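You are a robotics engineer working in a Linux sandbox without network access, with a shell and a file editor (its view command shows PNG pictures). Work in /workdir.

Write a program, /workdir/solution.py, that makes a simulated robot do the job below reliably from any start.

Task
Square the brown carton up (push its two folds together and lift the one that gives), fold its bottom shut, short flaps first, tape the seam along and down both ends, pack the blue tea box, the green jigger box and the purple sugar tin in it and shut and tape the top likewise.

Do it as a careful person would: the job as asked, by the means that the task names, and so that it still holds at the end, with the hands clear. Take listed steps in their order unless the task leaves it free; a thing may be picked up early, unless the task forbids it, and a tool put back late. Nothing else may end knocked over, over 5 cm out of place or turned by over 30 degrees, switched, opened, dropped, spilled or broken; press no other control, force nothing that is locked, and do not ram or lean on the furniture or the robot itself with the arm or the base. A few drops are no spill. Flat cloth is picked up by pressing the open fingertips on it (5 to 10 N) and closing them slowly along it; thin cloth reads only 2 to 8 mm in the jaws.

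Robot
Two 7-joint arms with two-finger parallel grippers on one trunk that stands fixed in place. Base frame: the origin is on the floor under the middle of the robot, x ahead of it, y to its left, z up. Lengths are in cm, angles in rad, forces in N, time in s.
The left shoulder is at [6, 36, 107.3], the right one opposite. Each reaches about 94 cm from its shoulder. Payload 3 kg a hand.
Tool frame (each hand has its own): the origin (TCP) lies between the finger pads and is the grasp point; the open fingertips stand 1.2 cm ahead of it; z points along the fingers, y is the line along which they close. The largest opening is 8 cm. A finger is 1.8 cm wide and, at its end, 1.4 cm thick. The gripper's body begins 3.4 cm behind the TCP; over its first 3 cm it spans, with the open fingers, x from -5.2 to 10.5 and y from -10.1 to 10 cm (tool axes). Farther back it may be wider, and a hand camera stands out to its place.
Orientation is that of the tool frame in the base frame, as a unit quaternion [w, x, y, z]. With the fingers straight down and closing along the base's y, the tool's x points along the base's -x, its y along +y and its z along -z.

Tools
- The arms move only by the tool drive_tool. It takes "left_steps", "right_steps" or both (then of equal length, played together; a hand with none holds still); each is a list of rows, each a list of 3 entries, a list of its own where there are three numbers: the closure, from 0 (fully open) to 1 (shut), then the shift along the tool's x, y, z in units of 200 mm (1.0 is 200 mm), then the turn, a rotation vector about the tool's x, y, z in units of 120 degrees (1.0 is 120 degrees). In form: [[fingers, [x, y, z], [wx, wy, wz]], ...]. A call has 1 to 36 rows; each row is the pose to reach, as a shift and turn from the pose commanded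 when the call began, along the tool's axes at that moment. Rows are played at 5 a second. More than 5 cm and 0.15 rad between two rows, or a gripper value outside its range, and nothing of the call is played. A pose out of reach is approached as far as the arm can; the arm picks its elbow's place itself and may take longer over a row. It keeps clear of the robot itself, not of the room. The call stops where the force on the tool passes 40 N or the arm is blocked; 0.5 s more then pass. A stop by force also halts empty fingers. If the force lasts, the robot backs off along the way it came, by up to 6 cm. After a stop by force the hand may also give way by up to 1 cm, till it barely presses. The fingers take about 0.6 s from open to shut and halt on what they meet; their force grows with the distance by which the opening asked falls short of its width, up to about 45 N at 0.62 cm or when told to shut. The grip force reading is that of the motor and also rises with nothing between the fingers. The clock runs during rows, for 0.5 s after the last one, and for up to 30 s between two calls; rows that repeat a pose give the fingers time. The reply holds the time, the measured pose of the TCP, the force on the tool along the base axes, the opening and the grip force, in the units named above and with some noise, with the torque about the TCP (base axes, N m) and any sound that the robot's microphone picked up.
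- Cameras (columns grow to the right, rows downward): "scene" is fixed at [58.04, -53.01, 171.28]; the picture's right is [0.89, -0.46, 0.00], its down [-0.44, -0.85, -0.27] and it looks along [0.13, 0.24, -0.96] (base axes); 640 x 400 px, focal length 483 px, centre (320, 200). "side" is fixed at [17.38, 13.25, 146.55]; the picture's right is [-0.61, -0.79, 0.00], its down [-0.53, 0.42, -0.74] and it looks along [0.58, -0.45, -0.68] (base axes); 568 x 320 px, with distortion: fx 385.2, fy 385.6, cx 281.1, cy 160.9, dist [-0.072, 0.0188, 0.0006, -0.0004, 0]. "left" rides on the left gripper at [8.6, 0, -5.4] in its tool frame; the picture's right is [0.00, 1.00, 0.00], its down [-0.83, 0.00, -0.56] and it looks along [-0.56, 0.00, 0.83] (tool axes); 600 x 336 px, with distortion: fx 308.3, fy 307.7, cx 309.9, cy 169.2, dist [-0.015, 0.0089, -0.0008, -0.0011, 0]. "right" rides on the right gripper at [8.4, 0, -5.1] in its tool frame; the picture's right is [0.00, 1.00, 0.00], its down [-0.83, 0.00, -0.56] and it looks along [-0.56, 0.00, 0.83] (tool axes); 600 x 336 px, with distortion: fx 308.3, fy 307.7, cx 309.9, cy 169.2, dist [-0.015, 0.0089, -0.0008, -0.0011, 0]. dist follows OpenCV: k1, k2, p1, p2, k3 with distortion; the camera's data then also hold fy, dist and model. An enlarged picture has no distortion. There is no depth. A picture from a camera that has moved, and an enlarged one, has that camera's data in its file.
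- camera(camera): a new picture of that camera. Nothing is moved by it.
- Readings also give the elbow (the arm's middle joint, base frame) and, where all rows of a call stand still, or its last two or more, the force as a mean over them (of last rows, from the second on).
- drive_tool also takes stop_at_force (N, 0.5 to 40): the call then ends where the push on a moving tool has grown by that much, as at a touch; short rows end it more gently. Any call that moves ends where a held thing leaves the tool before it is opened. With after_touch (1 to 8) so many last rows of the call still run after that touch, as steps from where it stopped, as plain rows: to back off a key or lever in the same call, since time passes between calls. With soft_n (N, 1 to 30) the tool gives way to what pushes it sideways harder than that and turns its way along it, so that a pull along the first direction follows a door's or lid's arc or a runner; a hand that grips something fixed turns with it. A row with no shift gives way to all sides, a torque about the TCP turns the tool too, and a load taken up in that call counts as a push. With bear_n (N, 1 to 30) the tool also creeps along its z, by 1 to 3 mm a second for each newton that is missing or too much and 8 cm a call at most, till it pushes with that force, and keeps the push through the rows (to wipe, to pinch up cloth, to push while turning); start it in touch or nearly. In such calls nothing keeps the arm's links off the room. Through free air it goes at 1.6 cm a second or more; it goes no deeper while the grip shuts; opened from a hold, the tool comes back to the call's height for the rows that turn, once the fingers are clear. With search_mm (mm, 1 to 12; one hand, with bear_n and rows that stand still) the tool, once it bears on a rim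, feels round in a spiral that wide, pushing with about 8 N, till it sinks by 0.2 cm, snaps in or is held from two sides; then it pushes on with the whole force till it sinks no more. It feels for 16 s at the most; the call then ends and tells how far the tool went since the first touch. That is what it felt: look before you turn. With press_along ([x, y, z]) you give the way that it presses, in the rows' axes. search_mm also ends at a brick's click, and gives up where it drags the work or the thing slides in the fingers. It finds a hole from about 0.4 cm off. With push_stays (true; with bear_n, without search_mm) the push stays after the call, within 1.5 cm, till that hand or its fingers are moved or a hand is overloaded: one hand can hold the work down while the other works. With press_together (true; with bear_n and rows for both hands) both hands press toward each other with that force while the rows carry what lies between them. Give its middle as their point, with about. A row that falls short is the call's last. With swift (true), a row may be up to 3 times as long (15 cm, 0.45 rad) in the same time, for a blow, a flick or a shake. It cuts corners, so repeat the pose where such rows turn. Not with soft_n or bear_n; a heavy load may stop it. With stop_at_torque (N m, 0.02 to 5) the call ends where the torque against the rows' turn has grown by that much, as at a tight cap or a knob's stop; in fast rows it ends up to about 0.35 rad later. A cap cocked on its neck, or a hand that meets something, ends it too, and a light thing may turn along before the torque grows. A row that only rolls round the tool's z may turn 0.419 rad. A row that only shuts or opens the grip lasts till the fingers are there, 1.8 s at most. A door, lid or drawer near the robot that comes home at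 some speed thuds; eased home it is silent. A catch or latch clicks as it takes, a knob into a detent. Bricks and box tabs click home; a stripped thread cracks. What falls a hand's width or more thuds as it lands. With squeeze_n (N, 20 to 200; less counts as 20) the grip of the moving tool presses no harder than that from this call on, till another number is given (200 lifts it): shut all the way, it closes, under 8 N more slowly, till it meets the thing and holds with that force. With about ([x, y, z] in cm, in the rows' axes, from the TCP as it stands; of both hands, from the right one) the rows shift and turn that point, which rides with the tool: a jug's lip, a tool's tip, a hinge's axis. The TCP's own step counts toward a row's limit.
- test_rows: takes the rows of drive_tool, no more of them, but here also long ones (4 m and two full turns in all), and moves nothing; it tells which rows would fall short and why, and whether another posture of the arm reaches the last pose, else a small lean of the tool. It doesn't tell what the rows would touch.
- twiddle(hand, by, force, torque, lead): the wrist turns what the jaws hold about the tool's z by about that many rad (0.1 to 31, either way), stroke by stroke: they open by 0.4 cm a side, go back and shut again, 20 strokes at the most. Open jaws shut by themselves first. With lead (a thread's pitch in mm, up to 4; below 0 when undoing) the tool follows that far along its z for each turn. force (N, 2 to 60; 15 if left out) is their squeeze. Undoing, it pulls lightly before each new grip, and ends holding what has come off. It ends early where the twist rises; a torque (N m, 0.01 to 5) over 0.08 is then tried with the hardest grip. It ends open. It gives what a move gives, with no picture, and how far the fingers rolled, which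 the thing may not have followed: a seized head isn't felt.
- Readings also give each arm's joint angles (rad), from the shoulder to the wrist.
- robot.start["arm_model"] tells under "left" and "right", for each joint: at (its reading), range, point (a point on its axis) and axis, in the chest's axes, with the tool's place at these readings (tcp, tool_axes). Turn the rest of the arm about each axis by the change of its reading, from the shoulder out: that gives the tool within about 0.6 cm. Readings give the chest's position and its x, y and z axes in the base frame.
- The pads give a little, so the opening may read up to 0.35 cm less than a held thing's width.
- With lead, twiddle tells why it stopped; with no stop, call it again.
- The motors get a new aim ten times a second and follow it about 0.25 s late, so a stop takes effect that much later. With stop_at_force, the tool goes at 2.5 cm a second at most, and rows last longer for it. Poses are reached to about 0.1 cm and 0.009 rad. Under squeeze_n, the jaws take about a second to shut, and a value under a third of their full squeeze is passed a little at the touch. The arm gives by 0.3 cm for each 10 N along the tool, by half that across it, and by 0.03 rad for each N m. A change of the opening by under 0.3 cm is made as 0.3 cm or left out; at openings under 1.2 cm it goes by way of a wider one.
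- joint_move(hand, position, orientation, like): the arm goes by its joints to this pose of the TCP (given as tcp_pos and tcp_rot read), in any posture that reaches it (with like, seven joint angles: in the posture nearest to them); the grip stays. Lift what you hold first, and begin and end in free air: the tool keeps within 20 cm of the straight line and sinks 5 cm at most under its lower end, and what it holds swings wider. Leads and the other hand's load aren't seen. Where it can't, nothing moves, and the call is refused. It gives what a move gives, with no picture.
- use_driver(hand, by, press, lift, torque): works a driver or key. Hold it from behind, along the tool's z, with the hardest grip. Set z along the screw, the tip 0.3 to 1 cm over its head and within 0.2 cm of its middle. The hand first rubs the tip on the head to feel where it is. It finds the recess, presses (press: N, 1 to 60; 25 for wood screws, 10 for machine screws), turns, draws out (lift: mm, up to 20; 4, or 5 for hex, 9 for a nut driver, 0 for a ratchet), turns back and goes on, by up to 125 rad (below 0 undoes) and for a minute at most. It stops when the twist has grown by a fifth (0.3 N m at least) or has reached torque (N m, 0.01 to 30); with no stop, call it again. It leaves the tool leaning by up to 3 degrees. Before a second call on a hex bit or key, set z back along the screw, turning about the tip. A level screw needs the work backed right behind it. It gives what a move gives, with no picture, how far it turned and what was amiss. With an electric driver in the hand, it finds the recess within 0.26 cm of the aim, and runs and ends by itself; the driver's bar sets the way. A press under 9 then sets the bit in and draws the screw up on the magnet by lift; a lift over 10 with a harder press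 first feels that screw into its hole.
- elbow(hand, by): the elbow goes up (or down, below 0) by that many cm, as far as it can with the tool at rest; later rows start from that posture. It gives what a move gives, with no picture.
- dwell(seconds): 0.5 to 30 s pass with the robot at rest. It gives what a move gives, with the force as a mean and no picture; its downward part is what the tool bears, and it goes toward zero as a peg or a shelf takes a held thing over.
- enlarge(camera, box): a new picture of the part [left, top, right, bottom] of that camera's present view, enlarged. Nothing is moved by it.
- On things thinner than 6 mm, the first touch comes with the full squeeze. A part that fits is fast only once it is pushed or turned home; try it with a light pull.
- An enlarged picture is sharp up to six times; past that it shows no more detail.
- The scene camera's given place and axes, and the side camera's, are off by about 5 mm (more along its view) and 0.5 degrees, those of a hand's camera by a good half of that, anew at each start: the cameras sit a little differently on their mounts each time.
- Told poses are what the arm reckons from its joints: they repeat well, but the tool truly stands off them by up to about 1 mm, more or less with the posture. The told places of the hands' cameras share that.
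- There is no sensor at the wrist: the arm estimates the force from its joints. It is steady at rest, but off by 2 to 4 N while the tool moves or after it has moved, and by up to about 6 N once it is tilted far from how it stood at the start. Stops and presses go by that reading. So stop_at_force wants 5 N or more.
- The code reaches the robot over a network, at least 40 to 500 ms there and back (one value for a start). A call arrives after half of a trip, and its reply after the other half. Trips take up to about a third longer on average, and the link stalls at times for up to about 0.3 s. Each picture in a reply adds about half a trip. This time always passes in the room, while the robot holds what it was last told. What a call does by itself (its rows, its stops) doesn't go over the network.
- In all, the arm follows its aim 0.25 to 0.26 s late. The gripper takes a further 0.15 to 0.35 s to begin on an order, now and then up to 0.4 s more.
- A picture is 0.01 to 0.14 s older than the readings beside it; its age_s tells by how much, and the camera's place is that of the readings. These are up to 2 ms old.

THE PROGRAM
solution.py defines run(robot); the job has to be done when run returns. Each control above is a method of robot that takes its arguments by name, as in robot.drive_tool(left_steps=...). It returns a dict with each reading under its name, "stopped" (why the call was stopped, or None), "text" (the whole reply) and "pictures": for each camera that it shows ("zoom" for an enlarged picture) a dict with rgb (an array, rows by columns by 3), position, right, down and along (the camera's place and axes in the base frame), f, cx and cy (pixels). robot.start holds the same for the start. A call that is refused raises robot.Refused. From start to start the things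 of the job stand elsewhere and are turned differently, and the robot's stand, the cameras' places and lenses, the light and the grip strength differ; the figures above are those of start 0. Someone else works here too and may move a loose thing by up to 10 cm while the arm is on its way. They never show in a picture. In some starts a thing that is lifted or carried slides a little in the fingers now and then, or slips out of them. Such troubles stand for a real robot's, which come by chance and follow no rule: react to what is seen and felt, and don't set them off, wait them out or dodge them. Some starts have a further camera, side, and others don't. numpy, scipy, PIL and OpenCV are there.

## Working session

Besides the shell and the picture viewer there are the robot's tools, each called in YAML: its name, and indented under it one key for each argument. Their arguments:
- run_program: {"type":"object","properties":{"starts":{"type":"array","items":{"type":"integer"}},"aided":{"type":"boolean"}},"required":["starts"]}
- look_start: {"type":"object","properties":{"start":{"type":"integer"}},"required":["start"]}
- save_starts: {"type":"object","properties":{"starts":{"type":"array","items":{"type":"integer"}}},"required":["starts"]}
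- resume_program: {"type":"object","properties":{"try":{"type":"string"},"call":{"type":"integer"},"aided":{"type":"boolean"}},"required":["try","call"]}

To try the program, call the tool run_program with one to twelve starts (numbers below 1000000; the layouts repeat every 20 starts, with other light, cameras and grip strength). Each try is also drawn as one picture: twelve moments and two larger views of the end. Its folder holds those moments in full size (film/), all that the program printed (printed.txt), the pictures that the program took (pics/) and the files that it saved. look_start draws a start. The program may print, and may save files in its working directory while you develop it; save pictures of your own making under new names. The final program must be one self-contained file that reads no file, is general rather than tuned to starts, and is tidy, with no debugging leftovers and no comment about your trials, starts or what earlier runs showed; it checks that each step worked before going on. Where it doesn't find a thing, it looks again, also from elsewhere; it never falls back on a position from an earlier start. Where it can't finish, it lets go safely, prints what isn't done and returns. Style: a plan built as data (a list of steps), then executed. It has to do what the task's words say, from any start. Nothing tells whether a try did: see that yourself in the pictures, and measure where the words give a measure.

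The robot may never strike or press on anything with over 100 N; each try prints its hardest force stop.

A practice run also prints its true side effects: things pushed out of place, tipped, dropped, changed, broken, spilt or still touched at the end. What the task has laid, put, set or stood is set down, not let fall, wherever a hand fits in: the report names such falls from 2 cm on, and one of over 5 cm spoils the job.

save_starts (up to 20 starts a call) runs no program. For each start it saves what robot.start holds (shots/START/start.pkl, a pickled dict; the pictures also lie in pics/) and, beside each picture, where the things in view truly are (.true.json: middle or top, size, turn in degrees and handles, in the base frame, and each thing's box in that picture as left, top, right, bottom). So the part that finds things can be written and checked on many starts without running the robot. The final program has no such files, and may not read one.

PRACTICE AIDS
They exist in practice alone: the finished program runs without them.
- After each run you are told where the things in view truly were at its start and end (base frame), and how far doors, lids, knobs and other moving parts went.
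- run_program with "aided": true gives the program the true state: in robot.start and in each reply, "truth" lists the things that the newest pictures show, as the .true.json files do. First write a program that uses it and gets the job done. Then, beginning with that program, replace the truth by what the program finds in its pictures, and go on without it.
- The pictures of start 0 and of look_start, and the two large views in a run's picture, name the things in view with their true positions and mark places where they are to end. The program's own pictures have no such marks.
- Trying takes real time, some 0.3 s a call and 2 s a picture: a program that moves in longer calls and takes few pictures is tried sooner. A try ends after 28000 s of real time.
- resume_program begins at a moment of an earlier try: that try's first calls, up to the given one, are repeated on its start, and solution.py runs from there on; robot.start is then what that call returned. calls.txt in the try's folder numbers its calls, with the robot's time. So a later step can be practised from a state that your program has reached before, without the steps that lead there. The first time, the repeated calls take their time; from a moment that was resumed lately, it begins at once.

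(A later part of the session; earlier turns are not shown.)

View /workdir/v/m.png

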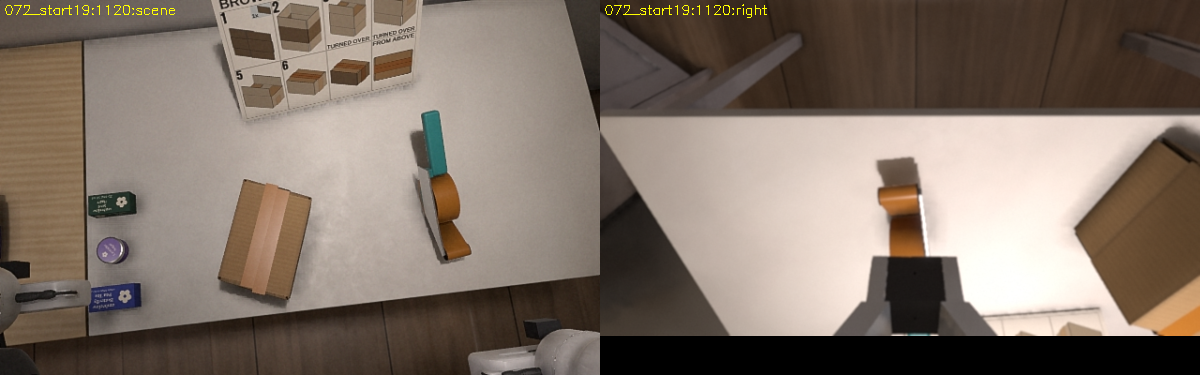

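```bash
cd /workdir && wc -l prog/*.py && cat prog/a_geom.py
```

```text
  132 prog/a_geom.py
  234 prog/b_rig.py
   37 prog/c_aided.py
  423 prog/c_sight.py
  879 prog/d_job.py
   24 prog/e_run.py
  126 prog/z_dev.py
 1855 total
"""Squares a flat carton up, shuts and tapes its bottom, packs three things and shuts and tapes its top."""
import collections
import contextlib
import itertools
import math

import cv2
import numpy as np
from scipy.optimize import least_squares
from scipy.spatial.transform import Rotation

# ---------------------------------------------------------------- geometry (cm, degrees, N)

X, Y, Z = np.eye(3)
TABLE = 74.0
HANDS = ('left', 'right')
SIDE = {'left': -1, 'right': 1}


def vec(*parts):
    return np.array(parts, float)


def unit(v):
    return np.asarray(v, float) / np.linalg.norm(v)


def sind(angle):
    return math.sin(math.radians(angle))


def cosd(angle):
    return math.cos(math.radians(angle))


def wrap(angle, period=360):
    return (angle + period / 2) % period - period / 2


def heading(yaw):
    return vec(cosd(yaw), sind(yaw), 0)


def bearing(v):
    return math.degrees(math.atan2(v[1], v[0]))


def spin(rotvec):
    return cv2.Rodrigues(np.asarray(rotvec, float))[0]


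def rotvec_of(R):
    return Rotation.from_matrix(R).as_rotvec()


def rot(axis, angle):
    return spin(unit(axis) * math.radians(angle))


def frame(z, x):
    """The tool's axes, fingers along z and the camera's side toward x."""
    z = unit(z)
    x = unit(x - z * (x @ z))
    return np.column_stack([x, np.cross(z, x), z])


def upright(yaw, pitch=0.0, roll=0.0):
    """Fingers down and the camera toward yaw; pitch swings the fingers toward the camera's side, roll across."""
    return frame(-Z, heading(yaw)) @ rot(Y, pitch) @ rot(X, roll)


def facing(side, across, slope, camera, roll=0.0):
    """One of two hands that point at each other along `across`, sloping down; camera 1 is above, -1 below."""
    up = rot(across, -roll) @ Z
    inward = -side * across
    return frame(inward * cosd(slope) - up * sind(slope), camera * (up * cosd(slope) + inward * sind(slope)))


class Place:
    """A position and a turn on the table."""

    def __init__(self, x, y, yaw):
        self.c, self.yaw = vec(x, y, TABLE), yaw
        self.ex, self.ey = heading(yaw), heading(yaw + 90)

    def at(self, x=0.0, y=0.0, z=0.0):
        return self.c + x * self.ex + y * self.ey + z * Z

    def shifted(self, x=0.0, y=0.0, turn=0.0):
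        return Place(*self.at(x, y)[:2], self.yaw + turn)

    def toward(self, other, share):
        return Place(*(self.c + (other.c - self.c) * share)[:2], self.yaw + wrap(other.yaw - self.yaw) * share)

    def distance(self, other):
        return float(np.linalg.norm(self.c - other.c))

    def near(self, other, cm, degrees, period=360):
        return self.distance(other) <= cm and abs(wrap(self.yaw - other.yaw, period)) <= degrees

    def __repr__(self):
        return '(%.2f, %.2f, %.1f deg)' % (self.c[0], self.c[1], self.yaw)


# The fingers: the tips stand ahead of the TCP, and have this half width and this thickness.
TIP, TIP_HALF, TIP_THICK = 1.24, 0.9, 1.4

# The carton: half its outer length and width, the board, and its shut end's height above the table.
HALF_LENGTH, HALF_WIDTH, BOARD = 9.85, 6.85, 0.35
LONG_PANEL, SHORT_PANEL = 19.0, 13.0
BOTTOM_UP, TOP_UP = 16.88, 10.5
# Each pair of flaps: the hinges' distance from the middle and their depth under the shut end.
FLAPS, FLAP_LENGTH = {'short': (9.67, 0.58), 'long': (6.67, 0.18)}, 6.6

# The things to pack: length, width and height.
BLUE, GREEN, TIN = 'blue tea box', 'green jigger box', 'purple sugar tin'
SIZES = {BLUE: (9.5, 5.0, 4.2), GREEN: (9.0, 4.4, 4.2), TIN: (5.6, 5.6, 4.0)}

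# The tape gun as it lies, x from the handle toward the roller: where it is held, the roller's axis, its lower tip.
GUN_MIDDLE, GUN_ROLL, GUN_BUTT = vec(0, 0, 2.8), vec(3.75, 0.9, 2.8), vec(-13.2, -1.75, 2.8)
GUN_GRASP, GUN_ROLLER, GUN_NOSE = vec(-4.2, -1.75, 2.9), vec(14.15, -4.9, 2.9), vec(15.5, -4.9, 0)
ROLLER_RADIUS, HANDLE_WIDTH = 1.35, 2.2


class Trouble(Exception):
    """A step did not go as it should."""


def need(condition, complaint):
    if not condition:
        raise Trouble(complaint)
```

```bash
cd /workdir && cat prog/b_rig.py
```

```text
# ---------------------------------------------------------------- the arms

class Arm:
    """The joint model of one arm."""

    def __init__(self, model, chest):
        self.zero = np.array(model['at'])
        self.low, self.high = np.array(model['range']).T
        self.points = np.array(model['point']) + chest
        self.axes = np.array([unit(axis) for axis in model['axis']])
        self.tcp = np.array(model['tcp']) + chest
        self.R = Rotation.from_matrix(np.array(model['tool_axes']).T).as_matrix()
        self.shoulder = self.points[1]
        wrist = self.R.T @ (self.points[5] - self.tcp)
        self.wrist_back, self.wrist_aside = -wrist[2], math.hypot(*wrist[:2])

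    def forward(self, q):
        R, t = np.eye(3), np.zeros(3)
        points, axes = np.empty((7, 3)), np.empty((7, 3))
        for i in range(7):
            points[i], axes[i] = R @ self.points[i] + t, R @ self.axes[i]
            R = R @ spin(self.axes[i] * (q[i] - self.zero[i]))
            t = points[i] - R @ self.points[i]
        return R @ self.tcp + t, R @ self.R, points, axes

    def solve(self, p, R, q, margin=0.1, free=(1, 1, 1, 1, 1, 1, 1)):
        """Joint angles near q that bring the tool to this pose, and by how much they miss it."""
        low, high = self.low + margin, self.high - margin
        for _ in range(30):
            now, turned, points, axes = self.forward(q)
            error = np.r_[(p - now) / 30, rotvec_of(R @ turned.T)]
            if np.linalg.norm(error) < 1e-3:
                break
            J = np.vstack([np.cross(axes, now - points).T / 30, axes.T]) * free
            for _ in range(2):
                step = J.T @ np.linalg.solve(J @ J.T + 2e-3 * np.eye(6), error)
                J = J * ~(((q <= low) & (step < 0)) | ((q >= high) & (step > 0)))
            q = np.clip(q + step * min(1.0, 0.4 / (np.abs(step).max() + 1e-9)), low, high)
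        return q, 30 * np.linalg.norm(error)

    def posture(self, p, R):
        """Joint angles for this pose with the elbow up, or None."""
        toward = bearing(p - R[:, 2] * self.wrist_back - self.shoulder) - bearing(self.tcp - self.shoulder)
        swing = self.zero[0] + self.zero[2] + self.axes[0][2] * math.radians(toward)
        for roll in (0.0, -2.6, 1.5):
            q, miss = self.solve(p, R, vec(swing, 0.6, 0, 1.6, 0, 1.1, roll), 0.15, (1, 1, 0, 1, 1, 1, 1))
            if miss < 0.2:
                return q
        return None

    def spare(self, p, R):
        """How much reach is left at this pose."""
        d = R.T @ (self.shoulder - p)
        return 71.6 - math.hypot(d[2] + self.wrist_back, math.hypot(*d[:2]) - self.wrist_aside)


class Rig:
    """Both arms, moved through way points in the base frame."""

    REST = {'left': vec(46, 30, 106), 'right': vec(44, -46, 106)}

    def __init__(self, robot):
        self.robot, self.reply = robot, robot.start
        chest = np.array(robot.start['chest position'])
        self.arm = {h: Arm(robot.start['arm_model'][h], chest) for h in HANDS}
        self.aim = {h: self.pose(h) for h in HANDS}
        self.closure = {h: 1 - self.width(h) / 8 for h in HANDS}
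        self.sounds, self.trail = [], []

    def pose(self, hand):
        w, x, y, z = self.reply[hand + '_tcp_rot']
        return np.array(self.reply[hand + '_tcp_pos'], float), Rotation.from_quat([x, y, z, w]).as_matrix()

    def force(self, hand):
        return np.array(self.reply[hand + '_force'], float)

    def torque(self, hand):
        return np.array(self.reply[hand + '_torque'], float)

    def width(self, hand):
        return self.reply[hand + '_width']

    def joints(self, hand):
        return np.array(self.reply[hand + '_joint angles'], float)

    def note(self, reply):
        self.reply = reply
        if reply.get('heard'):
            self.sounds.append(str(reply['heard']))

    def heard(self, sound):
        return any(sound in s for s in self.sounds)

    def rows(self, paths, step, turn):
        """Cuts way points (position, axes, closure; None keeps the last) into rows that all hands play together."""
        last = {h: (*self.aim[h], self.closure[h]) for h in paths}
        rows = {h: [] for h in paths}
        for points in zip(*paths.values()):
            goal = {h: tuple(old if new is None else new for old, new in zip(last[h], (*point, None, None)))
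                    for h, point in zip(paths, points)}
            moves = {h: (goal[h][0] - last[h][0], rotvec_of(last[h][1].T @ goal[h][1])) for h in paths}
            count = max(max(1, math.ceil(np.linalg.norm(d) / step), math.ceil(np.linalg.norm(w) / turn))
                        for d, w in moves.values())
            for h, (d, w) in moves.items():
                rows[h] += [(last[h][0] + d * k / count, last[h][1] @ spin(w * k / count), goal[h][2])
                            for k in range(1, count + 1)]
            last = goal
        return rows

    def play(self, paths, step=4.0, turn=0.13, **options):
        """Plays the paths. False if a touch that was asked for ended them; any other stop is trouble."""
        rows = self.rows(paths, step, turn)
        for first in range(0, len(next(iter(rows.values()))), 36):
            part = {h: rows[h][first:first + 36] for h in rows}
            steps = {}
            for h in part:
                p0, R0 = self.aim[h]
                steps[h + '_steps'] = [[float(np.clip(closure, 0, 1)), (R0.T @ (p - p0) / 20).tolist(),
                                        (rotvec_of(R0.T @ R) / math.radians(120)).tolist()]
                                       for p, R, closure in part[h]]
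            self.note(self.robot.drive_tool(**steps, **options))
            stopped, short = self.reply['stopped'], False
            self.extend_trail(part)
            for h in part:
                p, R, self.closure[h] = part[h][-1]
                now = self.pose(h)
                off = np.linalg.norm(now[0] - p) > 2.2 or np.linalg.norm(rotvec_of(now[1].T @ R)) > 0.12
                self.aim[h] = now if stopped or off else (p, R)
                short |= off
            if stopped:
                need('stop_at_force' in options, 'a move was stopped: %s' % stopped)
                return False
            need(not short, 'an arm fell short of its aim')
        return True

    def extend_trail(self, rows):
        """Notes the rows of a call, as far as they were played."""
        now = {h: self.pose(h) for h in rows}
        misses = sum(np.array([np.linalg.norm(p - now[h][0]) + 5 * np.linalg.norm(R - now[h][1]) for p, R, _ in rows[h]])
                     for h in rows)
        still = {h: (*self.aim[h], self.closure[h]) for h in HANDS}
        played = len(misses) - int(np.argmin(misses[::-1]))
        self.trail += [{**still, **{h: rows[h][k] for h in rows}} for k in range(played)]

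    @contextlib.contextmanager
    def retracing(self):
        """Should trouble come up, the hands go back the way they came."""
        self.trail = [{h: (*self.aim[h], self.closure[h]) for h in HANDS}]
        try:
            yield
        except Trouble:
            self.play({h: [poses[h] for poses in reversed(self.trail)] for h in HANDS})
            raise

    def go(self, hand, p=None, R=None, closure=None, **options):
        return self.play({hand: [(p, R, closure)]}, **options)

    def shift(self, hand, by, **options):
        return self.go(hand, self.aim[hand][0] + by, **options)

    def both(self, pose, stations, hands=HANDS, **options):
        """Plays pose(side, *station) on both hands, or on those named."""
        return self.play({h: [pose(SIDE[h], *np.atleast_1d(s)) for s in stations] for h in hands}, **options)

    def jaws(self, hand, closure, rows=3, **options):
        self.play({hand: [(None, None, closure)] * rows}, **options)

    def wait(self, seconds):
        self.note(self.robot.dwell(seconds=seconds))

    def route(self, hand, p, R, count=12):
        """A straight way to a pose, on which the wrist turns as its joints allow."""
        arm, start, q0 = self.arm[hand], self.aim[hand][0], self.joints(hand)
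        q1 = arm.posture(p, R)
        need(q1 is not None, 'the %s arm does not reach there' % hand)
        return [(start + (p - start) * k, arm.forward(q0 + (q1 - q0) * k)[1])
                for k in np.linspace(0, 1, count + 1)[1:-1]] + [(p, R)]

    def travel(self, goals, closure=None):
        """Takes each hand through free air to its pose, and raises an elbow that has strayed."""
        self.play({h: [(*pose, closure) for pose in self.route(h, *goals[h])] for h in goals})
        for h in goals:
            if abs(self.joints(h)[2]) > 0.3:
                self.note(self.robot.elbow(hand=h, by=20))

    def above(self, hand, p, R, height):
        """The pose lifted to this height above the table, drawn in where the reach runs out."""
        p = vec(p[0], p[1], max(p[2], TABLE + height))
        while self.arm[hand].spare(p, R) < 0.3 and p[0] > 50:
            p = p + unit((self.arm[hand].shoulder - p) * (1, 1, 0)) * 0.5
        return p, R

    def rise(self, hands, height):
        paths = {h: [self.above(h, *self.aim[h], height)] for h in hands if self.aim[h][0][2] < TABLE + height - 0.1}
        if paths:
            self.play(paths)

    def rest(self, hands=HANDS):
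        """Takes the hands up and out of the way, fingers down."""
        hands = [h for h in hands if np.linalg.norm(self.aim[h][0] - self.REST[h]) > 0.5]
        if hands:
            self.rise(hands, 27)
            self.travel({h: (self.REST[h], upright(180)) for h in hands})

    def within_reach(self, hand, p, R):
        """The pose, leaning away from the shoulder as little as the reach demands."""
        across = np.cross(p - self.arm[hand].shoulder, Z)
        for lean in range(0, 25, 3):
            leaning = rot(across, lean) @ R
            if self.arm[hand].spare(p, leaning) > 0.6:
                break
        return p, leaning

    def forces(self):
        return {h: self.force(h) for h in HANDS}

    def push(self, hand, direction, free):
        """How hard a hand pushes this way, against the readings taken before the touch."""
        return float((free[hand] - self.force(hand)) @ direction)

    def bear(self, hands, direction, free, wanted, give=0.04, limit=1.2):
        """Moves hands that are in touch, or nearly, till each pushes with about the wanted force; gives how far."""
        moved = dict.fromkeys(hands, 0.0)
        for _ in range(7):
            lack = {h: wanted - self.push(h, direction, free) for h in hands}
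            lack = {h: n if n > 0.2 * wanted else min(0, n + max(6, 0.5 * wanted)) for h, n in lack.items()}
            by = {h: np.clip(moved[h] + np.clip(lack[h] * give, -0.4, 0.4), -limit, limit) - moved[h] for h in hands}
            if all(abs(d) < 0.02 for d in by.values()):
                break
            self.play({h: [(self.aim[h][0] + direction * by[h],)] for h in hands}, step=0.2)
            moved = {h: moved[h] + by[h] for h in hands}
        need(all(self.push(h, direction, free) > 0.4 * wanted for h in hands), 'nothing is there to press on')
        return moved
```

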